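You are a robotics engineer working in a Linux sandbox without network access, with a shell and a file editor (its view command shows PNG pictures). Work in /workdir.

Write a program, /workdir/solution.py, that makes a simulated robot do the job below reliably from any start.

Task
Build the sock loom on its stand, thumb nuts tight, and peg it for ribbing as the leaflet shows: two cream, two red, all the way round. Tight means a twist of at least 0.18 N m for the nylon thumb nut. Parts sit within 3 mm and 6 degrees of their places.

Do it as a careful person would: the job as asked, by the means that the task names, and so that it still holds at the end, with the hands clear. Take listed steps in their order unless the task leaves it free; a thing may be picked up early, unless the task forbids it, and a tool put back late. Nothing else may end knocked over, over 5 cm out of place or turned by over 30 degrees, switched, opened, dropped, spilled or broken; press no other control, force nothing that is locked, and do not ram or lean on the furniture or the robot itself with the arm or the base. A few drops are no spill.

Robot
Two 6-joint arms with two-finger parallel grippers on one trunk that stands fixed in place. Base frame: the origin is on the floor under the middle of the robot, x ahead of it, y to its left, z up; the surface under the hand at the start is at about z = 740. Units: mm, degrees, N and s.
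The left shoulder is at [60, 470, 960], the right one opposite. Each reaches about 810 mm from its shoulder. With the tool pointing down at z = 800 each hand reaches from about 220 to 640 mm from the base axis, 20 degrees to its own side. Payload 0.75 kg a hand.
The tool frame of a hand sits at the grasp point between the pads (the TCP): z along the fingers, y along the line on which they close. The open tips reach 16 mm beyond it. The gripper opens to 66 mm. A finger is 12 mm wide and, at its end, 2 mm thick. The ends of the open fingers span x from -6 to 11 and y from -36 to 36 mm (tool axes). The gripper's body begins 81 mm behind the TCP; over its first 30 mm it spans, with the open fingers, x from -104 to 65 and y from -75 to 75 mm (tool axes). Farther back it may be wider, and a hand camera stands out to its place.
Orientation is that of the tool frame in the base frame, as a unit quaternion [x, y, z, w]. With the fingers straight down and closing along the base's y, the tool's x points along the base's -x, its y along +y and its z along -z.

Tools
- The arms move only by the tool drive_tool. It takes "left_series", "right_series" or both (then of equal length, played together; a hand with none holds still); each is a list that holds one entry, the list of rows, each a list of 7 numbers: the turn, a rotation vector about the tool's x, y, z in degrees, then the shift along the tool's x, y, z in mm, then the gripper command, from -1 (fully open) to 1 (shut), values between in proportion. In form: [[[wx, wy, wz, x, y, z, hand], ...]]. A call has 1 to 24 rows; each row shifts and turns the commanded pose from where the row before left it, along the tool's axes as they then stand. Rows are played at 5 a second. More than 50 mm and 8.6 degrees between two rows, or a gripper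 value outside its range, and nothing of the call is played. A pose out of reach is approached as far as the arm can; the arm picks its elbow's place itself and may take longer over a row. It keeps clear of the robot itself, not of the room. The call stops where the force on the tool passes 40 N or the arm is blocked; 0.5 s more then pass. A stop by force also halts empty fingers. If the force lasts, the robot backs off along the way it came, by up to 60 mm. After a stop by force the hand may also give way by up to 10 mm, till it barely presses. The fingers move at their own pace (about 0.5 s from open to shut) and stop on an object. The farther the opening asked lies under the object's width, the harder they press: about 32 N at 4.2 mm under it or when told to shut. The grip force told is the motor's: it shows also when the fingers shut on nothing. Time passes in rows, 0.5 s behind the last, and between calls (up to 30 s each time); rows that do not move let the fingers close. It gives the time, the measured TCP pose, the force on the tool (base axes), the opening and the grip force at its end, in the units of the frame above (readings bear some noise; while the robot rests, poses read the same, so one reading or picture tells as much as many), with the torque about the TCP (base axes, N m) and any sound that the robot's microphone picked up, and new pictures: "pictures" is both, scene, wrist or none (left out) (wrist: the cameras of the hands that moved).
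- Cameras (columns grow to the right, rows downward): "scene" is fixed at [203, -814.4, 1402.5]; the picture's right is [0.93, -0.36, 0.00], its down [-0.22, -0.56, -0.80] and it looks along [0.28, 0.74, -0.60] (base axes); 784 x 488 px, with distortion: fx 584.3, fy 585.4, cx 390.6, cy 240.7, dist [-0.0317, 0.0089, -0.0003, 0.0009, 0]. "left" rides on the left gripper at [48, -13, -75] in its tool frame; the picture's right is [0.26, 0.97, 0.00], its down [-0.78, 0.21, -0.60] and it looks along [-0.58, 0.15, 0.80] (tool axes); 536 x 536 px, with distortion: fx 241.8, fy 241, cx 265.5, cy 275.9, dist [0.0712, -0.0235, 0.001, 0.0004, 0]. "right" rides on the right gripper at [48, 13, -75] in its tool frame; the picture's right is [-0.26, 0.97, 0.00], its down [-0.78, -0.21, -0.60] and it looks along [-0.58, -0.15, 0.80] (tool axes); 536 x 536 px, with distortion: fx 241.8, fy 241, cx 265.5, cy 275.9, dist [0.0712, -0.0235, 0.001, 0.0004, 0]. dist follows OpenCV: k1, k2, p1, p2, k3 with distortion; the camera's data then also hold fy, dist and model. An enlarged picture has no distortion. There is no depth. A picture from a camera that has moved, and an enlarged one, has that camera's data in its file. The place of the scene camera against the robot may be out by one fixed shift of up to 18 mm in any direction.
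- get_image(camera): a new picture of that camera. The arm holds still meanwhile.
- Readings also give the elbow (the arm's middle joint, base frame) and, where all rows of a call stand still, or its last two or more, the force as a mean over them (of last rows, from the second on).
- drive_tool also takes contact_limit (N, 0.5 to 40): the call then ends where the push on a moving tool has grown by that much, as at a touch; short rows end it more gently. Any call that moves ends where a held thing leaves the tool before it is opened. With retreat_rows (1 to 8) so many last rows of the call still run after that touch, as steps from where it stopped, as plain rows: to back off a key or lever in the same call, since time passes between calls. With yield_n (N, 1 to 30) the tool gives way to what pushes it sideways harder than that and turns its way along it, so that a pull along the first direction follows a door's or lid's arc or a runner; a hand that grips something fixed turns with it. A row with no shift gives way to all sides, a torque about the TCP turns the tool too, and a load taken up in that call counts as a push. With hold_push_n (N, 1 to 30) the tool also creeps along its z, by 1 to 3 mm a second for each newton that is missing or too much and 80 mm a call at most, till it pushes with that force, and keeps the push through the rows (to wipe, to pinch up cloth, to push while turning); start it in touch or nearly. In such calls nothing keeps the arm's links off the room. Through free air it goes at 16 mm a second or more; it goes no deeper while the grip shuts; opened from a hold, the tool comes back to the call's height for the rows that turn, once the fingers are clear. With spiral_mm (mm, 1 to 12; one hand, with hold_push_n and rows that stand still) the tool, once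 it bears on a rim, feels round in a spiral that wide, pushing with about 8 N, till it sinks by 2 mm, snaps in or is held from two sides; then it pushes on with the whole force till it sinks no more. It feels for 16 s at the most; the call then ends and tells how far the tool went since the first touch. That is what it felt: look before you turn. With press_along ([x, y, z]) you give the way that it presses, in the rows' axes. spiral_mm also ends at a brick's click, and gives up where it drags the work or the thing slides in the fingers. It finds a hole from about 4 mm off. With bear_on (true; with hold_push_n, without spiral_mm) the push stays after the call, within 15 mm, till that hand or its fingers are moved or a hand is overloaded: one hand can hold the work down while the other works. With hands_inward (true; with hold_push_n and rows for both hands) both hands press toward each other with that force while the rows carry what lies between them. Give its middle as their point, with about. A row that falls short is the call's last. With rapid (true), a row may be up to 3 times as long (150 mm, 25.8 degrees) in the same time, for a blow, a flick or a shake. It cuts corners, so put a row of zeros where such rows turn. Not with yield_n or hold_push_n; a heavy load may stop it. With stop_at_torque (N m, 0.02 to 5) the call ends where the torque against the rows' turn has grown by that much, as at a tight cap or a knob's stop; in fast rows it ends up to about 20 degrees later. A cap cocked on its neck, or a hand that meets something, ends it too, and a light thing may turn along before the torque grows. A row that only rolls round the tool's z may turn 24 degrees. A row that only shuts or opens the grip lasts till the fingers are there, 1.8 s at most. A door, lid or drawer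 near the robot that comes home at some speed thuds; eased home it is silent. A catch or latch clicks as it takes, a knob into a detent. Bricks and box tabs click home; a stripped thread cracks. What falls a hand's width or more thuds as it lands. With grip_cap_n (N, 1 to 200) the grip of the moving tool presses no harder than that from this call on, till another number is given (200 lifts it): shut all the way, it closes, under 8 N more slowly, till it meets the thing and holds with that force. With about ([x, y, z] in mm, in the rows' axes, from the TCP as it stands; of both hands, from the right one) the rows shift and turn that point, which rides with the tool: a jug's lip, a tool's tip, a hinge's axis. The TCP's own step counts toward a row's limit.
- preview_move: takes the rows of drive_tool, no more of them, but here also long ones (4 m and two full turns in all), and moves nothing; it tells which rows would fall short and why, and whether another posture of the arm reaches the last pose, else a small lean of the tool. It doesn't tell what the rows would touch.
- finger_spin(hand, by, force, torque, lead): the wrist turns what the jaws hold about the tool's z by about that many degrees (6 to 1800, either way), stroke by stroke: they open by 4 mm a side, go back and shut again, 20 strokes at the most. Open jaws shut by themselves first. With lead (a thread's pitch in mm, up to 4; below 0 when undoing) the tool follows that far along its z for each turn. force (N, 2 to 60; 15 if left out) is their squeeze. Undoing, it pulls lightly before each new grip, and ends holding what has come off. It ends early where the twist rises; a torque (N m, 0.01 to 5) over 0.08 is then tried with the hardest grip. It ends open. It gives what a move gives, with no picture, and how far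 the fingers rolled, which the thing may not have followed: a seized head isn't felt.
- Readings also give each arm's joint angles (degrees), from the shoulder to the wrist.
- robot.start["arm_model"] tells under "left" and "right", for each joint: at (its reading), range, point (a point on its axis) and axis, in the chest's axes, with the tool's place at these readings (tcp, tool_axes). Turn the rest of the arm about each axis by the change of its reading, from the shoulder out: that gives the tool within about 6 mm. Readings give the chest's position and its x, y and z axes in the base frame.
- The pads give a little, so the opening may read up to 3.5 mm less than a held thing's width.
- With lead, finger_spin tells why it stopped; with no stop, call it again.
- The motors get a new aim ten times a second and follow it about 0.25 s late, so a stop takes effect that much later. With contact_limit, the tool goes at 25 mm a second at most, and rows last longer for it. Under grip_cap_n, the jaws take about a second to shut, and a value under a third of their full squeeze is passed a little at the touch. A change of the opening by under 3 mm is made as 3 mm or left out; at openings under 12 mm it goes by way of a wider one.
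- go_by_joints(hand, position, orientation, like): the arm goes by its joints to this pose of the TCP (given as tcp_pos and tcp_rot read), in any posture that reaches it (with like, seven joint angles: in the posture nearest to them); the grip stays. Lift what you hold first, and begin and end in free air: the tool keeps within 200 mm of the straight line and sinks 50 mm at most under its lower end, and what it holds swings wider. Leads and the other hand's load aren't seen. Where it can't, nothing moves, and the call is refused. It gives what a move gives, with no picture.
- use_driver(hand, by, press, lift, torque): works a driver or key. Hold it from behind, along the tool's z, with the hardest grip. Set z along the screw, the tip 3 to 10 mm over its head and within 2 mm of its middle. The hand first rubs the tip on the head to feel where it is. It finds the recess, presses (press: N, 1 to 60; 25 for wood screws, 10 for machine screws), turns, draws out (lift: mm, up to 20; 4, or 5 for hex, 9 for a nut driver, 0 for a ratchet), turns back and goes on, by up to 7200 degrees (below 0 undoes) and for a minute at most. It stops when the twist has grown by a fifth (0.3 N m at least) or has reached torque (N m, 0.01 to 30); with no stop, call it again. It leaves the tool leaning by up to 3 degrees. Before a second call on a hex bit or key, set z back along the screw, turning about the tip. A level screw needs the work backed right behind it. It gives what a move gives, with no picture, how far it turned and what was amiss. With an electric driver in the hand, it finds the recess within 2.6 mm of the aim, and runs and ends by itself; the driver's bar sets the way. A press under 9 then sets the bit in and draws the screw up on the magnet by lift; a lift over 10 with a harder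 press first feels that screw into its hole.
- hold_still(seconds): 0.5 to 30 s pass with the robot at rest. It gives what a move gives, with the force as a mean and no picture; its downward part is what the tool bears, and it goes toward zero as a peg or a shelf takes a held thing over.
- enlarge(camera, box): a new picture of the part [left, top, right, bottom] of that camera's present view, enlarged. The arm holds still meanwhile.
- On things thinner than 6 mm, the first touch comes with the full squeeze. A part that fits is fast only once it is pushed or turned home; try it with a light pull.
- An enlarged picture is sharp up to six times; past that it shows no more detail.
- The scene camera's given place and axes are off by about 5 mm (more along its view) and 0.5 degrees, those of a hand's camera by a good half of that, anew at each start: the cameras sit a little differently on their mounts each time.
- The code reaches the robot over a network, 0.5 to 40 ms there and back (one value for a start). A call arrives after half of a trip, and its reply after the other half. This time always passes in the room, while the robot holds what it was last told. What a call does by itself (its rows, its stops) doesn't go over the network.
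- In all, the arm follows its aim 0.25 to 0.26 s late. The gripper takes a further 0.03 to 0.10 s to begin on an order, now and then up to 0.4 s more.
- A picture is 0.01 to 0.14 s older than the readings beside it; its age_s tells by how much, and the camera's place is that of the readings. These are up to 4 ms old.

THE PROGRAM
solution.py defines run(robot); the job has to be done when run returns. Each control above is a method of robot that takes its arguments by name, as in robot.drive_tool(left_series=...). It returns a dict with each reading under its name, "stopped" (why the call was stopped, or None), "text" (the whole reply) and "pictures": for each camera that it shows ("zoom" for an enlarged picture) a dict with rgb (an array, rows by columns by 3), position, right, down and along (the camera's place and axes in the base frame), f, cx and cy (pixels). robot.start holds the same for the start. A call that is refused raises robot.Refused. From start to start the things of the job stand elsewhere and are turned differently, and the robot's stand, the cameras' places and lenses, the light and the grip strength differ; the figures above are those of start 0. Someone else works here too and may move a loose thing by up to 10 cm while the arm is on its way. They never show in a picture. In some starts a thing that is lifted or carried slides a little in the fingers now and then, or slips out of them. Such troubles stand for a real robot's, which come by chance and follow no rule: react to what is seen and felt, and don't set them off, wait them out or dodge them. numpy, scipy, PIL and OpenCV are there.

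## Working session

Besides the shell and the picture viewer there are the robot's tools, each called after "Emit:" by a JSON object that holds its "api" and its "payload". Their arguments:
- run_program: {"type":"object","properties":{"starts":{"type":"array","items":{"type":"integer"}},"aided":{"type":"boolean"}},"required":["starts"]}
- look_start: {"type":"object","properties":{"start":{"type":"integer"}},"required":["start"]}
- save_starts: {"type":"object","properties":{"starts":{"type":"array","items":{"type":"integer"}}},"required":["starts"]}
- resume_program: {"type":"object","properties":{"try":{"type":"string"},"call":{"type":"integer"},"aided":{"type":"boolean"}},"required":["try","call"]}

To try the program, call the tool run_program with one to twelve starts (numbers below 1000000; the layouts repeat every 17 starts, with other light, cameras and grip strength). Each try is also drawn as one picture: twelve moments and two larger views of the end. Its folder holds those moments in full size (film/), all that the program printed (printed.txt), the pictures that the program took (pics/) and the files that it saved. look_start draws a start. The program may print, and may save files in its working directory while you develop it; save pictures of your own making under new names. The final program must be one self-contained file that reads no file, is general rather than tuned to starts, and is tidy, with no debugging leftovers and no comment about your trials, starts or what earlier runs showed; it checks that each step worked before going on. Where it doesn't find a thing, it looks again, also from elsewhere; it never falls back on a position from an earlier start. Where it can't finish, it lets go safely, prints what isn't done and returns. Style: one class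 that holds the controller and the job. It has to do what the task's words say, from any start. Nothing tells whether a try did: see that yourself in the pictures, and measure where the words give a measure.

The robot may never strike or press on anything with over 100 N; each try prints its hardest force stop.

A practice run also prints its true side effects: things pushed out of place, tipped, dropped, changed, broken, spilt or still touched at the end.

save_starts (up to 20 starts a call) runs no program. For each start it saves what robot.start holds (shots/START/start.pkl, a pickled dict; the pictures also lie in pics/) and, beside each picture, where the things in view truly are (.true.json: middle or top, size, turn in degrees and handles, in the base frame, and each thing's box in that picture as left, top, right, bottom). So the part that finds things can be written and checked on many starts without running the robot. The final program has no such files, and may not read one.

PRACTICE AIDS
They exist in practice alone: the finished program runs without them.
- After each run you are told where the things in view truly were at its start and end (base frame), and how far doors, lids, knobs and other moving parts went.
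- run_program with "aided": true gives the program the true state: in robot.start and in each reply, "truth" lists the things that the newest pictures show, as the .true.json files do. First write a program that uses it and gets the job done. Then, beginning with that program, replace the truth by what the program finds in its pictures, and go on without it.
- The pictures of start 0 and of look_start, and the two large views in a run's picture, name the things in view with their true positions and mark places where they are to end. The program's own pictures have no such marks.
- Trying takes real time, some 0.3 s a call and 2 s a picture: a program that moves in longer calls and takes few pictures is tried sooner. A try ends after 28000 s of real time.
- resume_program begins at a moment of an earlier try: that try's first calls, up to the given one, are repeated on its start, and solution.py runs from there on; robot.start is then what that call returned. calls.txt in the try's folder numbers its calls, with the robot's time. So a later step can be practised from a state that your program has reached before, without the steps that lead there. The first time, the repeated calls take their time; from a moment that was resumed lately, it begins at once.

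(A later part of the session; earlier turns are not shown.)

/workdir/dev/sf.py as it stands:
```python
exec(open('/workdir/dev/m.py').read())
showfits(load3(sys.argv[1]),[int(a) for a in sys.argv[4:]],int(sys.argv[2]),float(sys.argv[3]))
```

Emit:
{"api": "run_program", "payload": {"starts": [17,18,19,21,27,33]}}

```text
start 17: the program ran to its end; ended at 1422 s after 1040 calls; force stops 0; side effects: none; picture: runs/022_start17/film.png
truly, at the start (base frame, mm): loom cross bar middle [337.0, 250.0, 768.0], turned 179.0 degrees; loom cross bar middle [539.0, 195.0, 768.0], turned -26.0 degrees; loom rail middle [565.0, -305.0, 759.0], turned -90.0 degrees; loom rail middle [625.0, -305.0, 759.0], turned -90.0 degrees; knit peg middle [419.0, -282.0, 775.0], turned -128.0 degrees; knit peg middle [524.0, -344.0, 775.0], turned 154.0 degrees; purl peg middle [674.0, -375.0, 775.0], turned 180.0 degrees; purl peg middle [459.0, -442.0, 775.0], turned 81.0 degrees; knit peg middle [520.0, -191.0, 775.0], turned -63.0 degrees; knit peg middle [520.0, -452.0, 775.0], turned 54.0 degrees; purl peg middle [525.0, -397.0, 775.0], turned -129.0 degrees; purl peg middle [564.0, -448.0, 775.0], turned 131.0 degrees; knit peg middle [529.0, -268.0, 775.0], turned -111.0 degrees; knit peg middle [660.0, -176.0, 775.0], turned 178.0 degrees; purl peg middle [520.0, -305.0, 775.0], turned -61.0 degrees; purl peg middle [673.0, -211.0, 775.0], turned 171.0 degrees
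truly, at the end (base frame, mm): loom cross bar middle [486.0, 39.0, 786.0], turned 90.0 degrees; loom cross bar middle [363.0, 107.0, 768.0], turned 0.0 degrees; loom rail middle [565.0, -305.0, 759.0], turned -90.0 degrees; loom rail middle [625.0, -305.0, 759.0], turned -90.0 degrees; knit peg middle [419.0, -282.0, 775.0], turned -128.0 degrees; knit peg middle [524.0, -344.0, 775.0], turned 154.0 degrees; purl peg middle [674.0, -375.0, 775.0], turned 180.0 degrees; purl peg middle [459.0, -442.0, 775.0], turned 81.0 degrees; knit peg middle [520.0, -191.0, 775.0], turned -63.0 degrees; knit peg middle [520.0, -452.0, 775.0], turned 54.0 degrees; purl peg middle [525.0, -397.0, 775.0], turned -129.0 degrees; purl peg middle [564.0, -448.0, 775.0], turned 131.0 degrees; knit peg middle [529.0, -268.0, 775.0], turned -111.0 degrees; knit peg middle [660.0, -176.0, 775.0], turned 178.0 degrees; purl peg middle [673.0, -211.0, 775.0], turned 171.0 degrees; nylon thumb nut middle [359.0, 363.0, 757.0], turned -90.0 degrees
Trouble: the loom is not where it was
Trouble: the loom is not where it was
Trouble: the loom is not where it was
Trouble: the loom is not where it was
Trouble: the loom is not where it was
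Trouble: the loom is not where it was
Trouble: the loom is not where it was
Trouble: the loom is not where it was
Trouble: the loom is not where it was
Trouble: the loom is not where it was
Trouble: the loom is not where it was
Trouble: the loom is not where it was
Trouble: the loom is not where it was
Trouble: the loom is not where it was
Not done: a cross bar is not in place (1x); a rail is not in place (2x); a thumb nut is not in place (4x); a peg is not in place (6x); a red peg is not in place (6x)

start 18: the program ran to its end; ended at 1219 s after 962 calls; force stops 0; side effects: none; picture: runs/022_start18/film.png
truly, at the start (base frame, mm): loom cross bar middle [450.0, 260.0, 768.0], turned -90.0 degrees; loom cross bar middle [367.0, 360.0, 768.0], turned 90.0 degrees; loom rail middle [515.0, -205.0, 759.0], turned -90.0 degrees; loom rail middle [575.0, -205.0, 759.0], turned -90.0 degrees; knit peg middle [396.0, -115.0, 781.0], turned -90.0 degrees; knit peg middle [366.0, -294.0, 775.0], turned 161.0 degrees; purl peg middle [610.0, -251.0, 775.0], turned 56.0 degrees; purl peg middle [442.0, -349.0, 775.0], turned -35.0 degrees; knit peg middle [386.0, -390.0, 766.0], turned 79.0 degrees; knit peg middle [619.0, -292.0, 775.0], turned -121.0 degrees; purl peg middle [510.0, -349.0, 775.0], turned -57.0 degrees; purl peg middle [382.0, -338.0, 775.0], turned -123.0 degrees; knit peg middle [465.0, -181.0, 775.0], turned 76.0 degrees; knit peg middle [463.0, -231.0, 775.0], turned -19.0 degrees; purl peg middle [467.0, -136.0, 775.0], turned 148.0 degrees; purl peg middle [367.0, -252.0, 775.0], turned -90.0 degrees
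truly, at the end (base frame, mm): loom cross bar middle [450.0, 260.0, 768.0], turned -90.0 degrees; loom cross bar middle [364.0, 373.0, 768.0], turned 88.0 degrees; loom rail middle [515.0, -205.0, 759.0], turned -90.0 degrees; loom rail middle [575.0, -205.0, 759.0], turned -90.0 degrees; knit peg middle [396.0, -115.0, 781.0], turned -90.0 degrees; knit peg middle [366.0, -294.0, 775.0], turned 161.0 degrees; purl peg middle [610.0, -251.0, 775.0], turned 56.0 degrees; knit peg middle [386.0, -390.0, 766.0], turned 79.0 degrees; knit peg middle [619.0, -292.0, 775.0], turned -121.0 degrees; purl peg middle [510.0, -349.0, 775.0], turned -57.0 degrees; purl peg middle [382.0, -338.0, 775.0], turned -123.0 degrees; purl peg middle [467.0, -136.0, 775.0], turned 148.0 degrees; purl peg middle [367.0, -252.0, 775.0], turned -90.0 degrees; nylon thumb nut middle [348.0, 469.0, 757.0], turned 171.0 degrees; nylon thumb nut middle [472.0, 434.0, 757.0], turned -35.0 degrees; nylon thumb nut middle [534.0, 495.0, 757.0], turned 172.0 degrees
Trouble: the loom is not where it was
Trouble: the loom is not where it was
Trouble: the loom is not where it was
Trouble: the loom is not where it was
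Trouble: the loom is not where it was
Trouble: the loom is not where it was
Trouble: the loom is not where it was
Trouble: the loom is not where it was
Trouble: the loom is not where it was
Trouble: the loom is not where it was
Trouble: the loom is not where it was
Trouble: the loom is not where it was
Trouble: the loom is not where it was
Trouble: the loom is not where it was
Not done: a cross bar is not in place (2x); a rail is not in place (2x); a thumb nut is not in place (4x); a peg is not in place (6x); a red peg is not in place (6x)

start 19: the program ran to its end; ended at 2123 s after 1641 calls; force stops 0; side effects: none; picture: runs/022_start19/film.png
truly, at the start (base frame, mm): loom cross bar middle [427.0, 216.0, 768.0], turned -83.0 degrees; loom cross bar middle [500.0, 295.0, 768.0], turned -90.0 degrees; loom rail middle [565.0, -255.0, 759.0], turned -90.0 degrees; loom rail middle [542.0, -425.0, 759.0], turned -5.0 degrees; knit peg middle [610.0, -162.0, 775.0], turned 84.0 degrees; knit peg middle [616.0, -267.0, 775.0], turned 67.0 degrees; purl peg middle [519.0, -161.0, 775.0], turned -171.0 degrees; purl peg middle [516.0, -201.0, 775.0], turned 65.0 degrees; knit peg middle [645.0, -297.0, 775.0], turned -15.0 degrees; knit peg middle [685.0, -252.0, 766.0], turned 35.0 degrees; purl peg middle [492.0, -134.0, 775.0], turned -87.0 degrees; purl peg middle [526.0, -238.0, 775.0], turned -159.0 degrees; knit peg middle [622.0, -345.0, 775.0], turned 18.0 degrees; knit peg middle [636.0, -208.0, 775.0], turned -112.0 degrees; purl peg middle [641.0, -152.0, 775.0], turned -36.0 degrees; purl peg middle [447.0, -135.0, 775.0], turned -151.0 degrees
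truly, at the end (base frame, mm): loom cross bar middle [484.0, -49.0, 786.0], turned -92.0 degrees; loom cross bar middle [488.0, 91.0, 786.0], turned 88.0 degrees; loom rail middle [450.0, 22.0, 787.0], turned -92.0 degrees; loom rail middle [522.0, 20.0, 787.0], turned 88.0 degrees; knit peg middle [613.0, -162.0, 775.0], turned 83.0 degrees; knit peg middle [618.0, -267.0, 775.0], turned 66.0 degrees; purl peg middle [522.0, -160.0, 775.0], turned -171.0 degrees; purl peg middle [519.0, -200.0, 775.0], turned 64.0 degrees; knit peg middle [647.0, -297.0, 775.0], turned -16.0 degrees; knit peg middle [686.0, -252.0, 766.0], turned 35.0 degrees; purl peg middle [495.0, -133.0, 775.0], turned -88.0 degrees; purl peg middle [528.0, -237.0, 775.0], turned -160.0 degrees; knit peg middle [623.0, -345.0, 775.0], turned 17.0 degrees; knit peg middle [639.0, -208.0, 775.0], turned -113.0 degrees; purl peg middle [644.0, -152.0, 775.0], turned -37.0 degrees; purl peg middle [450.0, -133.0, 775.0], turned -152.0 degrees
Trouble: the loom is not where it was
Trouble: the loom is not where it was
Trouble: the loom is not where it was
Trouble: the loom is not where it was
Trouble: the loom is not where it was
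Trouble: the loom is not where it was
Trouble: the cross bar is not in its seat
Trouble: the fingers missed the thumb nut
Trouble: the fingers missed the thumb nut
Trouble: no thumb nut can be brought to its seat
Trouble: no thumb nut is to be seen
Trouble: no thumb nut can be brought to its seat
Trouble: no cross bar is to be seen
Trouble: no cross bar is to be seen
Not done: a cross bar is not in place (1x); a thumb nut is not in place (1x); a peg is not in place (6x); a red peg is not in place (6x)

start 21: the program ran to its end; ended at 1246 s after 960 calls; force stops 0; side effects: none; picture: runs/022_start21/film.png
truly, at the start (base frame, mm): loom cross bar middle [550.0, 236.0, 768.0], turned 84.0 degrees; loom cross bar middle [370.0, 243.0, 768.0], turned -86.0 degrees; loom rail middle [515.0, -205.0, 759.0], turned -90.0 degrees; loom rail middle [575.0, -205.0, 759.0], turned -90.0 degrees; knit peg middle [355.0, -73.0, 755.0], turned -136.0 degrees; knit peg middle [475.0, -182.0, 775.0], turned -13.0 degrees; purl peg middle [484.0, -349.0, 775.0], turned -12.0 degrees; purl peg middle [368.0, -138.0, 775.0], turned 32.0 degrees; knit peg middle [609.0, -120.0, 775.0], turned 124.0 degrees; knit peg middle [478.0, -258.0, 775.0], turned 170.0 degrees; purl peg middle [435.0, -341.0, 775.0], turned -123.0 degrees; purl peg middle [411.0, -378.0, 775.0], turned -165.0 degrees; knit peg middle [618.0, -228.0, 775.0], turned -99.0 degrees; knit peg middle [376.0, -359.0, 775.0], turned 55.0 degrees; purl peg middle [466.0, -132.0, 775.0], turned -49.0 degrees; purl peg middle [480.0, -313.0, 775.0], turned -125.0 degrees
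truly, at the end (base frame, mm): loom cross bar middle [566.0, 236.0, 768.0], turned 85.0 degrees; loom cross bar middle [370.0, 243.0, 768.0], turned -86.0 degrees; loom rail middle [515.0, -205.0, 759.0], turned -90.0 degrees; loom rail middle [575.0, -205.0, 759.0], turned -90.0 degrees; knit peg middle [355.0, -73.0, 755.0], turned -136.0 degrees; knit peg middle [475.0, -182.0, 775.0], turned -13.0 degrees; purl peg middle [484.0, -349.0, 775.0], turned -12.0 degrees; purl peg middle [368.0, -138.0, 775.0], turned 32.0 degrees; knit peg middle [609.0, -120.0, 775.0], turned 124.0 degrees; knit peg middle [478.0, -258.0, 775.0], turned 170.0 degrees; purl peg middle [435.0, -341.0, 775.0], turned -123.0 degrees; purl peg middle [411.0, -378.0, 775.0], turned -165.0 degrees; knit peg middle [618.0, -228.0, 775.0], turned -99.0 degrees; knit peg middle [376.0, -359.0, 775.0], turned 55.0 degrees; purl peg middle [466.0, -132.0, 775.0], turned -49.0 degrees; purl peg middle [480.0, -313.0, 775.0], turned -125.0 degrees
Trouble: the loom is not where it was
Trouble: the loom is not where it was
Trouble: the loom is not where it was
Trouble: the loom is not where it was
Trouble: stopped in row 7 (left hand): the held thing left the tool; the commanded pose is now the measured one
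Trouble: the loom is not where it was
Trouble: the loom is not where it was
Trouble: the loom is not where it was
Trouble: the loom is not where it was
Trouble: the loom is not where it was
Trouble: the loom is not where it was
Trouble: the loom is not where it was
Trouble: the loom is not where it was
Trouble: the loom is not where it was
Not done: a cross bar is not in place (2x); a rail is not in place (2x); a thumb nut is not in place (4x); a peg is not in place (6x); a red peg is not in place (6x)

start 27: the program ran to its end; ended at 2468 s after 1816 calls; force stops 0; side effects: none; picture: runs/022_start27/film.png
truly, at the start (base frame, mm): loom cross bar middle [450.0, 210.0, 768.0], turned -90.0 degrees; loom cross bar middle [336.0, 290.0, 768.0], turned -97.0 degrees; loom rail middle [515.0, -255.0, 759.0], turned -90.0 degrees; loom rail middle [622.0, -317.0, 759.0], turned -120.0 degrees; knit peg middle [617.0, -127.0, 775.0], turned 92.0 degrees; knit peg middle [475.0, -423.0, 775.0], turned -16.0 degrees; purl peg middle [407.0, -386.0, 775.0], turned -161.0 degrees; purl peg middle [459.0, -149.0, 775.0], turned -81.0 degrees; knit peg middle [380.0, -441.0, 766.0], turned -17.0 degrees; knit peg middle [551.0, -187.0, 775.0], turned -58.0 degrees; purl peg middle [435.0, -201.0, 781.0], turned -179.0 degrees; purl peg middle [479.0, -185.0, 775.0], turned 96.0 degrees; knit peg middle [477.0, -353.0, 775.0], turned -64.0 degrees; knit peg middle [465.0, -241.0, 775.0], turned 167.0 degrees; purl peg middle [561.0, -149.0, 775.0], turned -135.0 degrees; purl peg middle [587.0, -183.0, 775.0], turned 53.0 degrees
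truly, at the end (base frame, mm): loom cross bar middle [432.0, -47.0, 786.0], turned -88.0 degrees; loom cross bar middle [428.0, 93.0, 786.0], turned 92.0 degrees; loom rail middle [394.0, 21.0, 787.0], turned -88.0 degrees; loom rail middle [466.0, 24.0, 787.0], turned -88.0 degrees; knit peg middle [465.0, 61.0, 809.0], turned 144.0 degrees; knit peg middle [420.0, -35.0, 808.0], turned -25.0 degrees; purl peg middle [395.0, 9.0, 809.0], turned -99.0 degrees; purl peg middle [466.0, 12.0, 809.0], turned -50.0 degrees; knit peg middle [393.0, 57.0, 809.0], turned 74.0 degrees; knit peg middle [466.0, 36.0, 809.0], turned -37.0 degrees; purl peg middle [396.0, -14.0, 809.0], turned -127.0 degrees; purl peg middle [417.0, 80.0, 808.0], turned 96.0 degrees; knit peg middle [394.0, 34.0, 809.0], turned -32.0 degrees; knit peg middle [444.0, -35.0, 808.0], turned -170.0 degrees; purl peg middle [441.0, 81.0, 808.0], turned -114.0 degrees; purl peg middle [467.0, -11.0, 809.0], turned 97.0 degrees
Trouble: the cross bar does not go in
Trouble: the loom is not where it was
Trouble: the loom is not where it was
Trouble: the loom is not where it was
Trouble: the fingers missed the thumb nut
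Trouble: no thumb nut can be brought to its seat
Trouble: a pose is out of reach
Trouble: the peg is not in its seat
The loom is built and pegged.

start 33: the program ran to its end; ended at 1203 s after 953 calls; force stops 0; side effects: none; picture: runs/022_start33/film.png
truly, at the start (base frame, mm): loom cross bar middle [463.0, 80.0, 768.0], turned 95.0 degrees; loom cross bar middle [340.0, 177.0, 768.0], turned 76.0 degrees; loom rail middle [465.0, -355.0, 759.0], turned -90.0 degrees; loom rail middle [522.0, -244.0, 759.0], turned 81.0 degrees; knit peg middle [555.0, -427.0, 775.0], turned 11.0 degrees; knit peg middle [320.0, -293.0, 775.0], turned 81.0 degrees; purl peg middle [428.0, -337.0, 775.0], turned -24.0 degrees; purl peg middle [331.0, -492.0, 775.0], turned 167.0 degrees; knit peg middle [414.0, -301.0, 775.0], turned 34.0 degrees; knit peg middle [363.0, -523.0, 775.0], turned 122.0 degrees; purl peg middle [435.0, -557.0, 746.0], turned 10.0 degrees; purl peg middle [419.0, -243.0, 775.0], turned 80.0 degrees; knit peg middle [428.0, -380.0, 775.0], turned 74.0 degrees; knit peg middle [378.0, -491.0, 775.0], turned -175.0 degrees; purl peg middle [445.0, -490.0, 775.0], turned -1.0 degrees; purl peg middle [420.0, -442.0, 775.0], turned -107.0 degrees
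truly, at the end (base frame, mm): loom cross bar middle [463.0, 80.0, 768.0], turned 95.0 degrees; loom cross bar middle [411.0, 213.0, 768.0], turned 76.0 degrees; loom rail middle [465.0, -355.0, 759.0], turned -90.0 degrees; loom rail middle [522.0, -244.0, 759.0], turned 81.0 degrees; knit peg middle [555.0, -427.0, 775.0], turned 11.0 degrees; knit peg middle [320.0, -293.0, 775.0], turned 81.0 degrees; purl peg middle [428.0, -337.0, 775.0], turned -24.0 degrees; purl peg middle [331.0, -492.0, 775.0], turned 167.0 degrees; knit peg middle [414.0, -301.0, 775.0], turned 34.0 degrees; knit peg middle [363.0, -523.0, 775.0], turned 122.0 degrees; purl peg middle [435.0, -557.0, 746.0], turned 10.0 degrees; purl peg middle [419.0, -243.0, 775.0], turned 80.0 degrees; knit peg middle [428.0, -380.0, 775.0], turned 74.0 degrees; knit peg middle [378.0, -491.0, 775.0], turned -175.0 degrees; purl peg middle [445.0, -490.0, 775.0], turned -1.0 degrees; purl peg middle [420.0, -442.0, 775.0], turned -107.0 degrees
Trouble: the loom is not where it was
Trouble: the loom is not where it was
Trouble: the loom is not where it was
Trouble: the loom is not where it was
Trouble: the loom is not where it was
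Trouble: the loom is not where it was
Trouble: the loom is not where it was
Trouble: the loom is not where it was
Trouble: the loom is not where it was
Trouble: the loom is not where it was
Trouble: the loom is not where it was
Trouble: the loom is not where it was
Trouble: the cross bar is not where it was
Trouble: the loom is not where it was
Not done: a cross bar is not in place (2x); a rail is not in place (2x); a thumb nut is not in place (4x); a peg is not in place (6x); a red peg is not in place (6x)
```

```bash
cd /workdir; for s in 17 18 19 21 27 33; do grep END runs/022_start$s/log.txt; done; head -70 runs/022_start18/log.txt | cut -c1-260
```

```text
END n=1040 t=1422 real=2909 ['a cross bar is not in place (1x)', 'a rail is not in place (2x)', 'a thumb nut is not in place (4x)', 'a peg is not in place (6x)', 'a red peg is not in place (6x)']
END n=962 t=1219 real=2637 ['a cross bar is not in place (2x)', 'a rail is not in place (2x)', 'a thumb nut is not in place (4x)', 'a peg is not in place (6x)', 'a red peg is not in place (6x)']
END n=1641 t=2123 real=4430 ['a cross bar is not in place (1x)', 'a thumb nut is not in place (1x)', 'a peg is not in place (6x)', 'a red peg is not in place (6x)']
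END n=960 t=1246 real=2672 ['a cross bar is not in place (2x)', 'a rail is not in place (2x)', 'a thumb nut is not in place (4x)', 'a peg is not in place (6x)', 'a red peg is not in place (6x)']
END n=1816 t=2468 real=4883 []
END n=953 t=1203 real=2501 ['a cross bar is not in place (2x)', 'a rail is not in place (2x)', 'a thumb nut is not in place (4x)', 'a peg is not in place (6x)', 'a red peg is not in place (6x)']
ADJUST 14 {'left': array([-1.  , -0.18, -0.05,  2.1 ,  0.16, -0.72]), 'right': array([ 0.59, -0.04,  0.1 , -1.03, -1.61,  4.14])} stan(438,71,749)
ADJUST 53 {'left': array([-1.03, -0.32,  0.19,  2.09,  0.03, -1.05]), 'right': array([ 0.62,  0.01,  0.03, -1.03, -1.59,  4.43])} stan(438,72,748)
    fit loom v39+ 0.81/4257 [-0.1 -0.1  0.   0.1 -0.1  0. ]
    fit cross bar v39+ 0.36/507 [ 0.4 -0.3 -0.6 -2.2  0.5 -0. ]
    fit cross bar v39+ 0.38/543 [ 1.  -0.2 -1.5  2.5 -1.3  1. ]
STOCK n=86 t=92 cpu=109 .. .. .... ...... ...... stan(438,72,748) 0.3 peg (419,-203,749) 20 rail(519,-203,749) rail(579,-202,749) cros(368,361,750) cros(451,261,750) pegR(387,-337,748) pegR(447,-348,748) pegR(516,-348,748) pegR(470,-134,748) pegR(614,-249,748)
MOVE n=86 t=92 cros(368,361,750) -> seat [437. 142. 766.] left 8.5 tilt 0 0 grip [ 0.  3. 29.]
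    fit cross bar v89 0.96/323 [-0.1  0.5 -0.5  0.1  0.1 -0. ]
  90 slide z=816.2 F [2. 1. 3.] w 58.0 [-1.6  0.7 -2.6  0.   0.1 -0. ]
  91 slide z=799.5 F [0. 0. 3.] w 58.0 [-0.6  0.7 -1.3  0.1  0.2  0.1]
  92 slide z=778.9 F [1. 0. 3.] w 58.0 [1.1 0.1 0.1 0.  0.  0.2]
  94 slide z=840.1 F [ 0. -1. -6.] w 43.3 [-1.2 -1.3  1.3 -0.5 -0.1 -0.1]
    fit held cross bar v96 0.96/297 [ 1.   0.6 -0.2  0.1 -0.1  0.2]
    held 1 [ 1.   0.6 -0.2  0.  -0.1  0.2]
    fit loom v96 1.00/2 [ 6.2 -6.   0.1  0.  -0.  -0. ]
TROUBLE the loom is not where it was < measure_loom < sight < put < work < work < build < run
  97 slide z=908.2 F [ 1.  0. -6.] w 43.3 [-0.1 -0.4 -2.4  0.1  0.2 -0. ]
  99 slide z=778.6 F [ 2. -1.  5.] w 43.3 [ 0.  -0.3 -0.2 -0.1  0.1 -0.2]
  102 slide z=840.4 F [-0. -0. -4.] w 54.2 [ 1.1 -0.5  1.6 -0.1 -0.1 -0.2]
    fit loom v104+ 0.85/2246 [ 0.1 -0.1 -0.4 -0.1  0.2 -0. ]
    fit cross bar v104+ 0.29/214 [ 0.3  2.3  4.7  2.9 -0.5  0.3]
    fit cross bar v104+ 0.35/289 [-0.  -0.1  0.6  3.  -1.8 -0.8]
STOCK n=151 t=174 cpu=30 .. .. .... ...... ...... stan(438,72,748) 0.3 peg (419,-204,749) 20 rail(519,-203,748) rail(579,-203,748) cros(451,262,750) cros(367,361,750) pegR(471,-134,748) pegR(447,-348,748) pegR(515,-347,748) pegR(614,-249,748) pegR(372,-251,748
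MOVE n=151 t=174 cros(367,361,750) -> seat [437. 142. 766.] left 8.5 tilt 0 0 grip [ 0.  3. 29.]
    fit cross bar v155 0.97/324 [ 0.   0.3 -0.4  0.3 -0.  -0.1]
  156 slide z=817.1 F [2. 1. 3.] w 58.0 [-0.4  0.4 -2.   0.1  0.  -0.1]
  157 slide z=800.8 F [ 2. -1.  2.] w 58.0 [ 0.6  0.3 -0.3  0.1 -0.1  0. ]
  158 slide z=780.0 F [ 1. -2.  4.] w 58.0 [-0.5 -0.9  0.9 -0.3  0.   0.1]
  160 slide z=840.3 F [ 0. -0. -6.] w 43.3 [ 0.1  0.2  0.6  0.  -0.2  0.2]
    fit held cross bar v162 0.94/292 [-0.5  0.6  0.8 -0.2 -0.   0.1]
    held 1 [-0.5  0.6  0.8 -0.2 -0.1  0.1]
    fit loom v162 0.47/7 [ 6.   5.  -0.2 -0.  -0.   0.4]
TROUBLE the loom is not where it was < measure_loom < sight < put < work < work < build < run
  163 slide z=905.9 F [ 0. -2. -6.] w 43.3 [-1.   0.6 -3.   0.4  0.4  0.1]
  165 slide z=779.6 F [-2.  1. 14.] w 43.3 [-0.8  0.7  0.5  0.3  0.3  0.1]
  168 slide z=842.5 F [ 0.  0. -5.] w 54.2 [ 1.  -1.1  2.6 -0.2 -0.4 -0.4]
    fit loom v170+ 0.84/5724 [-0.3  0.   0.8  0.1  0.2  0. ]
    fit cross bar v170+ 0.49/1177 [ 1.2  1.5 -3.   1.9 -2.1  0. ]
    fit cross bar v170+ 0.51/1261 [ 0.7 -1.4 -2.5 -2.3 -0.5  0. ]
STOCK n=217 t=256 cpu=35 .. .. .... ...... ...... stan(437,72,749) 0.3 peg (419,-203,749) 20 rail(519,-203,748) rail(579,-203,748) cros(451,262,750) cros(367,362,750) pegR(371,-251,748) pegR(387,-337,748) pegR(448,-348,748) pegR(516,-348,748) pegR(470,-134,748
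MOVE n=217 t=256 cros(367,362,750) -> seat [437. 142. 767.] left 8.6 tilt 0 0 grip [ 0.  3. 29.]
    fit cross bar v221 0.96/323 [-0.1  0.5  0.2 -0.2  0.2 -0. ]
  222 slide z=818.0 F [1. 0. 3.] w 58.0 [ 0.3 -0.1 -1.1  0.3  0.2  0.2]
  223 slide z=800.3 F [ 0. -2.  3.] w 58.0 [-1.  -1.  -0.7 -0.2  0.2  0.1]
  224 slide z=779.7 F [2. 0. 3.] w 58.0 [-1.  -0.5  0.6 -0.1  0.1  0. ]
  226 slide z=840.8 F [-1.  1. -6.] w 43.3 [-0.5  0.   1.3  0.  -0.3 -0.1]
    fit held cross bar v228 0.94/291 [-1.2  0.5  0.7  0.1  0.  -0.1]
    held 1 [-1.2  0.5  0.7  0.1  0.  -0.1]
    fit loom v228 0.00/0 [0. 0. 0. 0. 0. 0.]
TROUBLE the loom is not where it was < measure_loom < sight < put < work < work < build < run
  229 slide z=906.8 F [ 1. -1. -5.] w 43.3 [ 1.  -1.1 -3.2  0.2  0.1 -0.2]
  231 slide z=779.9 F [ 1. -1.  7.] w 43.3 [0.  1.1 0.8 0.2 0.  0.1]
  234 slide z=841.4 F [ 0. -0. -5.] w 54.2 [-0.5 -0.5  1.9 -0.2 -0.3 -0.5]
    fit loom v236+ 0.80/4192 [ 0.3  0.2 -0.2  0.  -0.   0. ]
    fit cross bar v236+ 0.38/523 [ 0.5 -0.1 -0.2 -1.5  0.2 -0.2]
    fit cross bar v236+ 0.39/561 [ 0.5 -0.6  5.2  0.2 -0.   0.1]
STOCK n=283 t=339 cpu=79 .. .. .... ...... ...... stan(438,72,749) 0.3 peg (419,-203,749) 20 rail(519,-203,748) rail(579,-202,748) cros(451,261,751) cros(368,363,750) pegR(387,-337,748) pegR(447,-347,748) pegR(515,-347,748) pegR(470,-134,748) pegR(615,-249,748
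MOVE n=283 t=339 cros(368,363,750) -> seat [437. 142. 767.] left 8.6 tilt 0 0 grip [ 0.  3. 29.]
    fit cross bar v287 0.95/321 [-0.1  0.4 -0.3 -0.1 -0.  -0.1]
  288 slide z=817.7 F [ 2. -1.  3.] w 58.0 [-0.4  0.8 -1.4  0.3  0.1  0.1]
  289 slide z=801.5 F [ 1. -1.  2.] w 58.0 [ 1.2 -0.8  0.4 -0.2  0.1  0. ]
  290 slide z=779.1 F [ 1. -2.  3.] w 58.0 [-0.7  0.2 -0.   0.   0.  -0.2]
  292 slide z=840.0 F [ 0.  0. -7.] w 43.3 [ 0.5 -0.3  1.  -0.1 -0.1 -0.1]
    fit held cross bar v294 0.93/289 [-0.7  0.5 -0.1  0.2  0.1 -0.1]
    held 1 [-0.7  0.5 -0.1  0.2  0.1 -0.1]
    fit loom v294 0.62/10 [ 0.  -5.8  0.1  0.  -0.  -0. ]
TROUBLE the loom is not where it was < measure_loom < sight < put < work < work < build < run
  295 slide z=909.1 F [ 1. -1. -6.] w 43.3 [-0.3 -0.6 -1.3 -0.2  0.   0.1]
  297 slide z=779.0 F [ 2. -0.  3.] w 43.3 [-0.9  0.7 -0.1  0.2 -0.   0. ]
  300 slide z=841.4 F [ 0. -1. -5.] w 54.2 [ 1.9 -0.4  2.3 -0.2 -0.5 -0.4]
```

```bash
cd /workdir && python3 dev/sf.py 022_start18 3 0.6 96 162 228; for s in 17 19 21 27 33; do echo == $s; grep -E "MOVE|TROUBLE|TIGHTEN|CONFIRM|SOUND|STOP" runs/022_start$s/log.txt | cut -c1-150 | head -12; done
```

```text
== 17
MOVE n=86 t=94 cros(333,253,751) -> seat [484.  46. 766.] left 10.4 tilt 15 15 grip [ 0. -6. 28.]
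  CONFIRM True
MOVE n=110 t=156 cros(536,201,750) -> rest [357. 120. 748.] left 22.6 tilt 0 0 grip [ 0.  3. 29.]
MOVE n=126 t=180 cros(357,120,748) -> seat [486. -94. 766.] right 13.5 tilt 30 30 grip [-0.  1. 30.]
TROUBLE the loom is not where it was < measure_loom < sight < lower_into < put < work < work < build
MOVE n=196 t=246 cros(356,118,751) -> seat [487. -94. 766.] right 13.0 tilt 30 30 grip [-0.  1. 30.]
TROUBLE the loom is not where it was < measure_loom < sight < lower_into < put < work < work < build
MOVE n=266 t=340 cros(358,117,749) -> seat [487. -94. 766.] right 13.2 tilt 30 30 grip [-0.  1. 30.]
TROUBLE the loom is not where it was < measure_loom < sight < lower_into < put < work < work < build
MOVE n=334 t=432 cros(357,118,750) -> seat [487. -94. 766.] right 13.2 tilt 30 30 grip [-0.  1. 30.]
TROUBLE the loom is not where it was < measure_loom < sight < lower_into < put < work < work < build
MOVE n=403 t=525 cros(359,118,751) -> seat [487. -94. 767.] right 13.2 tilt 31 30 grip [-0.  1. 30.]
== 19
MOVE n=86 t=92 cros(509,298,749) -> seat [496.  93. 766.] left 9.5 tilt 0 0 grip [ 0. -3. 29.]
  CONFIRM False
MOVE n=114 t=158 cros(496,92,767) -> seat [499.  92. 771.] left 9.4 tilt 0 0 grip [  0. -10.  29.]
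TROUBLE the loom is not where it was < measure_loom < sight < put < work < work < build < run
MOVE n=179 t=212 cros(437,219,749) -> rest [ 368. -120.  748.] left 23.1 tilt 30 30 grip [  0. -22.  26.]
MOVE n=195 t=266 cros(368,-120,748) -> seat [496. -48. 766.] right 10.0 tilt 15 15 grip [ 0. -1. 30.]
TROUBLE the loom is not where it was < measure_loom < sight < lower_into < put < work < work < build
MOVE n=263 t=328 cros(369,-119,750) -> seat [496. -48. 767.] right 10.0 tilt 15 15 grip [ 0. -1. 30.]
TROUBLE the loom is not where it was < measure_loom < sight < lower_into < put < work < work < build
MOVE n=331 t=416 cros(368,-122,749) -> seat [496. -48. 767.] right 10.0 tilt 15 15 grip [ 0. -1. 30.]
TROUBLE the loom is not where it was < measure_loom < sight < lower_into < put < work < work < build
MOVE n=399 t=504 cros(368,-123,750) -> seat [496. -48. 766.] right 10.0 tilt 15 15 grip [ 0. -1. 30.]
== 21
MOVE n=86 t=94 cros(552,233,749) -> seat [436. 138. 767.] left 8.5 tilt 0 0 grip [ 0.  3. 29.]
TROUBLE the loom is not where it was < measure_loom < sight < put < work < work < build < run
MOVE n=151 t=176 cros(553,233,749) -> seat [436. 138. 766.] left 8.5 tilt 0 0 grip [ 0.  3. 29.]
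TROUBLE the loom is not where it was < measure_loom < sight < put < work < work < build < run
MOVE n=217 t=261 cros(553,233,749) -> seat [436. 138. 766.] left 8.5 tilt 0 0 grip [ 0.  3. 29.]
TROUBLE the loom is not where it was < measure_loom < sight < put < work < work < build < run
MOVE n=284 t=346 cros(556,232,749) -> seat [436. 138. 767.] left 8.5 tilt 0 0 grip [ 0.  3. 29.]
TROUBLE the loom is not where it was < measure_loom < sight < put < work < work < build < run
MOVE n=350 t=430 cros(558,232,749) -> seat [436. 138. 766.] left 8.6 tilt 0 0 grip [ 0.  3. 29.]
TROUBLE stopped in row 7 (left hand): the held thing left the tool; the commanded pose is now the measured one < play < play < follow < slide < slide 
STOP 359 right_elbow: [29.1, -470.0, 1263.8] | left joints allow a turn about the tool's z of: [190.0, -150.0] | chest position: [0.1, 0.0, 960.0] | c
MOVE n=412 t=507 cros(556,237,749) -> seat [436. 138. 766.] left 8.5 tilt 0 0 grip [ 0.  3. 29.]
== 27
MOVE n=86 t=94 cros(334,288,749) -> seat [433.  88. 766.] left 9.4 tilt 0 0 grip [ 0. -3. 29.]
TROUBLE the cross bar does not go in < lower_into < put < work < work < build < run < <module>
MOVE n=210 t=246 cros(334,287,750) -> seat [435.  91. 766.] left 9.4 tilt 0 0 grip [ 0. -3. 29.]
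  CONFIRM True
MOVE n=233 t=306 cros(447,208,749) -> seat [434. -53. 767.] left 16.0 tilt 30 30 grip [ 0. 22. 26.]
TROUBLE the loom is not where it was < measure_loom < sight < lower_into < put < work < work < build
MOVE n=300 t=365 cros(447,207,749) -> seat [432. -52. 767.] left 15.6 tilt 30 30 grip [ 0. 22. 26.]
TROUBLE the loom is not where it was < measure_loom < sight < lower_into < put < work < work < build
MOVE n=370 t=461 cros(445,208,749) -> seat [432. -51. 767.] left 15.6 tilt 30 30 grip [ 0. 22. 26.]
TROUBLE the loom is not where it was < measure_loom < sight < lower_into < put < work < work < build
MOVE n=440 t=556 cros(442,209,749) -> seat [433. -52. 767.] left 15.6 tilt 30 30 grip [ 0. 22. 26.]
  CONFIRM True
== 33
MOVE n=86 t=93 cros(343,179,750) -> seat [389.  -8. 767.] left 9.7 tilt 0 0 grip [  0. -10.  29.]
TROUBLE the loom is not where it was < measure_loom < sight < put < work < work < build < run
MOVE n=152 t=175 cros(342,180,749) -> seat [389.  -7. 766.] left 9.7 tilt 0 0 grip [  0. -10.  29.]
TROUBLE the loom is not where it was < measure_loom < sight < put < work < work < build < run
MOVE n=218 t=253 cros(343,179,749) -> seat [389.  -8. 766.] left 9.7 tilt 0 0 grip [  0. -10.  29.]
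TROUBLE the loom is not where it was < measure_loom < sight < put < work < work < build < run
MOVE n=284 t=335 cros(345,178,749) -> seat [389.  -8. 766.] left 9.7 tilt 0 0 grip [  0. -10.  29.]
TROUBLE the loom is not where it was < measure_loom < sight < put < work < work < build < run
MOVE n=350 t=418 cros(345,178,749) -> seat [389.  -7. 766.] left 9.7 tilt 0 0 grip [  0. -10.  29.]
TROUBLE the loom is not where it was < measure_loom < sight < put < work < work < build < run
MOVE n=416 t=499 cros(345,178,749) -> seat [389.  -8. 766.] left 9.6 tilt 0 0 grip [  0. -10.  29.]
TROUBLE the loom is not where it was < measure_loom < sight < put < work < work < build < run
```

View /workdir/out/a.png

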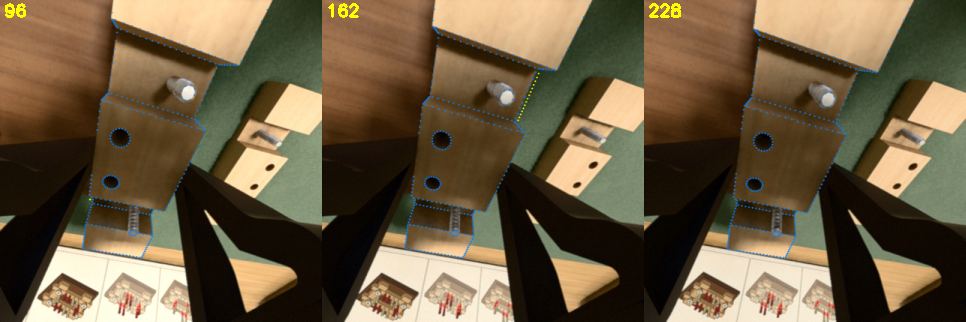

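```bash
cd /workdir && awk '/^MOVE/{c++} c==1' runs/022_start27/log.txt | cut -c1-140 | head -90
```

```text
MOVE n=86 t=94 cros(334,288,749) -> seat [433.  88. 766.] left 9.4 tilt 0 0 grip [ 0. -3. 29.]
    fit cross bar v89 0.99/346 [-0.1  0.3  0.1 -0.1  0.1 -0. ]
  90 slide z=817.3 F [ 1. -1.  4.] w 58.0 [-1.1 -0.7 -1.3  0.2  0.3 -0.1]
  91 slide z=799.9 F [ 2. -2.  2.] w 58.0 [-0.4 -0.3 -0.7  0.1 -0.2  0.1]
  92 slide z=779.6 F [ 1. -2.  4.] w 58.0 [ 0.2 -0.4  1.  -0.  -0.  -0. ]
  94 slide z=839.7 F [-1.  2. -7.] w 43.2 [-1.   1.2  0.2  0.  -0.1  0.2]
    fit held cross bar v97 0.98/310 [0.5 0.9 0.8 0.1 0.1 0.1]
    held 1 [0.5 0.9 0.8 0.1 0.1 0.1]
    fit loom v97 0.81/145 [ 4.8 -1.7 -0.1  0.1  0.2  0.1]
  98 slide z=810.7 F [-0.  0.  3.] w 43.2 [-0.4 -0.2 -0.7  0.2  0.1 -0. ]
    fit held cross bar v99 0.98/308 [ 0.   0.   0.  -0.1  0.  -0. ]
    held 2 [ 0.   0.   0.  -0.1  0.   0. ]
    fit loom v99 0.89/87 [ 3.7 -0.1  0.1 -0.3 -0.2 -0.1]
  100 slide z=805.6 F [-11.  10.   1.] w 43.2 [ 0.2  1.2 -1.6 -0.   0.1 -0.1]
  101 slide z=807.9 F [-7.  8. -2.] w 43.2 [ 1.1  0.2  0.7 -0.1  0.1 -0.1]
  102 slide z=808.0 F [ 3. -1. -1.] w 43.2 [ 0.4 -0.5  0.8 -0.  -0.  -0.2]
  103 slide z=801.1 F [ 1. -1.  7.] w 43.2 [ 0.7 -0.8  3.9 -0.4 -0.4 -0.3]
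    off [1.4 5. ]
  104 slide z=809.4 F [ 4. -3. -6.] w 43.2 [-0.4  0.4 -1.8 -0.1 -0.2 -0. ]
  105 slide z=808.0 F [-7.  7.  1.] w 43.2 [-0.3 -0.3  0.8 -0.2 -0.1  0.1]
  106 slide z=800.9 F [-2.  3.  8.] w 43.2 [-0.5 -0.4  3.7 -0.1 -0.  -0.1]
    off [0.6 4.7]
  107 slide z=808.6 F [-0.  0. -6.] w 43.2 [-0.  -1.  -2.6  0.4  0.5 -0.1]
    fit held cross bar v108 0.99/282 [ 0.8 -0.1 -0.1  0.2  2.5 -0.1]
    held 1 [ 0.8 -0.1 -0.1  0.2  2.5 -0.1]
    fit loom v108 0.88/83 [ 0.  -0.3  0.  -0.2 -0.2 -0.1]
  109 slide z=809.0 F [-11.  10.  -1.] w 43.2 [-0.4  0.4  1.9  0.2 -0.2  0. ]
  110 slide z=807.8 F [-10.  10.   0.] w 43.2 [-0.3  0.7  0.7  0.3  0.  -0.2]
  111 slide z=807.8 F [ 3. -4. -2.] w 43.2 [-0.3  0.7  0.7  0.3  0.  -0.2]
  112 slide z=801.1 F [-2.  2.  8.] w 43.2 [ 0.2 -0.3  4.  -0.5 -0.3  0.1]
    off [0.7 5. ]
  113 slide z=807.4 F [-1. -0. -6.] w 43.2 [-1.2  1.1 -3.7 -0.   0.2  0.2]
  114 slide z=807.3 F [-8.  8. -0.] w 43.2 [-0.2 -0.   0.2 -0.3 -0.1  0.2]
  115 slide z=802.0 F [-11.  12.   5.] w 43.2 [ 2.6 -1.5  4.9 -0.3 -0.3 -0.3]
    off [3.2 6. ]
  116 slide z=810.0 F [ 9. -8. -6.] w 43.2 [ 1.1 -0.1 -1.1  0.  -0.  -0.1]
    fit held cross bar v117 0.98/278 [ 0.4 -0.  -0.1  0.   1.3  0.1]
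    held 1 [ 0.4 -0.  -0.1  0.   1.3  0.1]
    fit loom v117 0.89/89 [ 0.3  0.1  0.3 -0.1 -0.   0. ]
  118 slide z=809.2 F [-11.  10.   0.] w 43.2 [-0.3 -1.1  1.9 -0.  -0.3 -0. ]
  119 slide z=807.3 F [-6.  4.  1.] w 43.2 [ 0.1 -0.4  0.1 -0.2  0.1  0.3]
  120 slide z=801.0 F [-4.  4.  5.] w 43.2 [ 0.6 -0.7  3.7 -0.2  0.  -0.1]
    off [1.  4.7]
  121 slide z=809.8 F [-1.  0. -7.] w 43.2 [ 0.5  0.2 -1.4  0.   0.  -0.2]
  122 slide z=808.3 F [ 2. -1.  1.] w 43.2 [ 1.2 -0.5  1.  -0.2 -0.1  0. ]
  123 slide z=806.5 F [ 7. -7. -3.] w 43.2 [ 0.2  0.8 -0.7  0.1  0.   0.1]
  124 slide z=806.7 F [ 0.  0. -3.] w 43.2 [ 0.1  0.3 -0.6 -0.1  0.1  0. ]
  125 slide z=801.0 F [ 1. -1.  4.] w 43.2 [ 0.6 -1.   3.7 -0.2 -0.   0.1]
    off [1.2 4.7]
  126 slide z=812.3 F [ 3. -2. -6.] w 43.2 [ 0.8 -0.   1.1 -0.2 -0.3  0. ]
    fit held cross bar v127 0.94/258 [ 0.8 -0.  -0.1  0.1  2.6 -0. ]
    held 1 [ 0.8 -0.  -0.1  0.1  2.6 -0. ]
    fit loom v127 0.89/95 [-0.1  0.2  0.  -0.2 -0.  -0. ]
  128 slide z=807.7 F [-11.  10.  -0.] w 43.2 [-1.1 -0.3  0.7  0.1  0.2 -0.1]
  129 slide z=807.8 F [-3.  2. -2.] w 43.2 [-0.1 -1.1  0.8 -0.1  0.1 -0.1]
  130 slide z=806.2 F [ 12. -12.  -4.] w 43.2 [ 0.1 -0.1 -0.9 -0.  -0.2 -0.1]
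  131 slide z=802.3 F [-1.  2.  6.] w 43.2 [ 0.5 -1.2  5.2 -0.4 -0.2 -0. ]
    off [1.5 6.2]
  132 slide z=808.6 F [ 0. -2. -6.] w 43.2 [-0.5 -0.1 -2.4 -0.   0.2 -0.1]
  133 slide z=809.1 F [-2.  1.  2.] w 43.2 [-0.1 -0.4  2.1 -0.2 -0.  -0.1]
  134 slide z=808.0 F [-8.  9.  1.] w 43.2 [-0.3  0.2  0.9 -0.1  0.   0.2]
  135 slide z=801.2 F [-6.  6.  8.] w 43.2 [ 0.2 -0.4  4.2 -0.2 -0.1  0.3]
    off [0.6 5.2]
  136 slide z=808.6 F [-0.  1. -6.] w 43.2 [ 0.2 -0.4 -2.4  0.3  0.4  0.1]
    fit held cross bar v137 0.96/252 [ 0.7  0.  -0.  -0.   2.4 -0. ]
    held 1 [ 0.7  0.  -0.  -0.   2.4 -0. ]
    fit loom v137 0.99/90 [ 0.  -0.   0.1 -0.   0.1 -0.1]
  138 slide z=808.7 F [-12.  11.   0.] w 43.2 [-0.2  1.1  1.4  0.1 -0.1  0. ]
  139 slide z=807.5 F [-11.  11.   1.] w 43.2 [0.4 0.4 0.3 0.  0.2 0.1]
  140 slide z=801.3 F [ 3. -2. 10.] w 43.2 [ 0.6 -0.3  4.1 -0.  -0.2  0.1]
    off [0.8 5.1]
  141 slide z=809.2 F [ 1. -0. -6.] w 43.2 [-1.5  0.9 -2.1  0.3  0.4 -0. ]
  142 slide z=809.2 F [ 2. -3.  1.] w 43.2 [ 1.  -1.4  2.  -0.4 -0.4  0.1]
  143 slide z=809.1 F [-2.  1.  0.] w 43.2 [ 0.8 -1.3  1.8 -0.4 -0.4  0.1]
  144 slide z=807.6 F [-9.  7.  1.] w 43.2 [-0.2 -0.1  0.3 -0.1 -0.  -0.2]
  145 slide z=801.4 F [-10.  10.   7.] w 43.2 [ 0.4 -0.7  4.2 -0.3 -0.3 -0.1]
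    off [1.  5.2]
  146 slide z=809.3 F [-0.  0. -5.] w 43.2 [-0.3  0.  -1.9  0.1  0.1  0.1]
    fit held cross bar v147 0.98/253 [ 0.6 -0.   0.1  0.1  2.3  0.1]
    held 1 [ 0.6 -0.   0.1  0.1  2.3  0.1]
    fit loom v147 0.98/90 [ 0.1 -0.6  0.5 -0.1  0.1  0.2]
  148 slide z=809.0 F [-13.  12.   1.] w 43.2 [ 0.5  0.2  1.1  0.  -0.1 -0. ]
  149 slide z=808.3 F [ 3. -2.  2.] w 43.2 [ 1.1 -0.3  0.5 -0.2 -0.2  0. ]
  150 slide z=808.2 F [-2.  2. -2.] w 43.2 [ 0.8  0.5  0.4  0.1 -0.2 -0. ]
  151 slide z=801.6 F [-1.  1.  8.] w 43.2 [ 0.2  0.6  3.8  0.  -0.1  0.1]
    off [0.6 4.8]
  152 slide z=807.0 F [-1.  1. -6.] w 43.2 [-0.9  1.2 -4.9  0.4  0.4 -0. ]
  153 slide z=808.6 F [ 13. -12.  -4.] w 43.2 [ 0.5  0.1  0.8 -0.1 -0.2  0.1]
  154 slide z=801.6 F [ 3. -3.  6.] w 43.2 [ 0.4  0.1  3.7 -0.1 -0.2  0. ]
    off [0.5 4.8]
```

```bash
cd /workdir && grep -E "MOVE|TROUBLE|TIGHTEN|CONFIRM|SOUND|STOP|LAST|STOCK" runs/022_start27/log.txt | cut -c1-170 | tail -n +19
```

```text
  CONFIRM True
MOVE n=487 t=652 rail(512,-257,750) -> seat [398.  20. 776.] right 10.2 tilt 15 15 grip [ 0.  1. 21.]
  CONFIRM True
MOVE n=521 t=695 thum(505,362,748) -> seat [469.  95. 796.] left 8.3 tilt 0 0 grip [ 3. -1. 20.]
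  CONFIRM True
TIGHTEN n=544 t=728 [470.  94. 797.]
  CONFIRM True
  LAST left 10 9 8 11 10 14 21 36 47
MOVE n=695 t=942 thum(551,443,748) -> seat [468. -58. 797.] left 14.4 tilt 30 30 grip [-1. -0. 21.]
TROUBLE the fingers missed the thumb nut < take < work < work < build < run < <module> < _run_code
STOCK n=753 t=984 cpu=52 xx xx T... ...... ...... stan(431,18,749) 0.7 peg (412,-256,750) 15 pegR(404,-388,748) pegR(476,-187,748) pegR(432,-202,756) pegR(584,-185,748) p
MOVE n=753 t=984 thum(570,387,748) -> seat [467. -57. 797.] left 13.6 tilt 30 30 grip [-1.  1. 21.]
  CONFIRM True
TIGHTEN n=786 t=1061 [469. -57. 796.]
  CONFIRM True
  LAST right 8 12 9 11 14 15 24 43 42
MOVE n=943 t=1282 thum(494,416,748) -> seat [393.  93. 797.] left 8.4 tilt 1 0 grip [ 3. -1. 20.]
  CONFIRM True
TIGHTEN n=970 t=1323 [395.  94. 798.]
  CONFIRM True
  LAST left 14 11 14 16 9 14 14 12 17 19 38 35 50
MOVE n=1128 t=1544 thum(630,383,752)L89 -> rest [ 301. -111.  763.] left 34.9 tilt 31 30 grip [-10.   0.  10.]
MOVE n=1144 t=1574 thum(301,-111,763)L90 -> seat [395. -59. 798.] right 19.2 tilt 46 45 grip [-4.  1. 20.]
TROUBLE no thumb nut can be brought to its seat < choose < choose < work < work < build < run < <module>
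STOCK n=1199 t=1618 cpu=29 xx xx TTT. ...... ...... stan(428,20,749) 1.9 peg (412,-256,750) 13 pegR(404,-388,748) pegR(455,-151,748) pegR(476,-187,748) pegR(431,-203,756)
MOVE n=1199 t=1618 thum(301,-108,761)L90 -> seat [393. -57. 797.] right 19.1 tilt 45 45 grip [-4.  1. 20.]
  CONFIRM True
TIGHTEN n=1221 t=1682 [393. -56. 797.]
  CONFIRM True
  LAST right 13 10 11 16 12 10 14 25 45 55
MOVE n=1373 t=1895 peg(548,-189,748) -> seat [463.  33. 783.] right 10.3 tilt 30 30 grip [-1. -1. 51.]
  CONFIRM True
MOVE n=1396 t=1925 peg(614,-129,748) -> seat [463.  59. 782.] right 14.3 tilt 30 30 grip [-1. -1. 57.]
  CONFIRM True
MOVE n=1417 t=1951 peg(461,-242,748) -> seat [441. -35. 781.] right 8.7 tilt 15 15 grip [ 1.  1. 51.]
  CONFIRM True
MOVE n=1438 t=1980 peg(472,-425,748) -> seat [418. -37. 781.] right 8.4 tilt 0 0 grip [ 3.  1. 50.]
  CONFIRM True
MOVE n=1466 t=2017 peg(473,-355,748) -> seat [391.  32. 782.] right 8.8 tilt 15 15 grip [ 1.  0. 51.]
  CONFIRM True
MOVE n=1489 t=2048 peg(377,-443,739) -> seat [391.  56. 783.] right 11.6 tilt 15 15 grip [ 1.  0. 51.]
  CONFIRM True
MOVE n=1512 t=2082 pegR(583,-185,748) -> seat [464.  11. 783.] right 10.5 tilt 15 15 grip [ 1.  1. 51.]
TROUBLE a pose is out of reach < play < play < follow < slide < slide < lower_into < put
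STOP 1523 ht_width: 12.4 | right_grip_force: 33.0 | right_joint angles: [48.3, 55.4, 0.0, 32.5, 6.7, 75.8, -25.9] | right_elbow: [246.8, -260.9, 1081.1] | right joints al
STOCK n=1579 t=2139 cpu=26 xx xx TTTT xxxxxx ...... stan(428,21,749) 1.9 peg (412,-257,750) 6 pegR(476,-187,748) pegR(432,-203,756) pegR(456,-151,748) pegR(559,-151,748) 
MOVE n=1579 t=2139 pegR(456,-151,748) -> seat [464.  11. 783.] right 10.4 tilt 14 15 grip [ 1.  1. 51.]
  CONFIRM True
MOVE n=1601 t=2192 pegR(586,-184,748) -> seat [465. -13. 782.] right 9.0 tilt 15 15 grip [ 1.  1. 51.]
TROUBLE the peg is not in its seat < confirm < confirm < work < work < build < run < <module>
STOCK n=1680 t=2262 cpu=32 xx xx TTTT xxxxxx xx.... stan(427,21,749) 1.8 peg (411,-257,750) 4 pegR(404,-388,748) pegR(431,-202,756) pegR(476,-187,748) pegR(559,-152,748)
MOVE n=1680 t=2262 pegR(559,-152,748) -> seat [438.  79. 782.] right 11.7 tilt 30 30 grip [-1. -1. 51.]
  CONFIRM True
MOVE n=1701 t=2319 pegR(476,-187,748) -> seat [415.  78. 781.] right 12.3 tilt 30 30 grip [-1. -1. 51.]
  CONFIRM True
MOVE n=1723 t=2348 pegR(404,-388,748) -> seat [393.   8. 782.] right 9.0 tilt 15 15 grip [ 1.  0. 51.]
  CONFIRM True
MOVE n=1744 t=2378 pegR(431,-202,756) -> seat [393. -17. 784.] right 9.6 tilt 1 0 grip [ 3.  2. 50.]
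  CONFIRM True
STOCK n=1815 t=2436 cpu=30 xx xx TTTT xxxxxx xxxxxx stan(428,21,749) 1.8 peg (410,-258,750) 0
```

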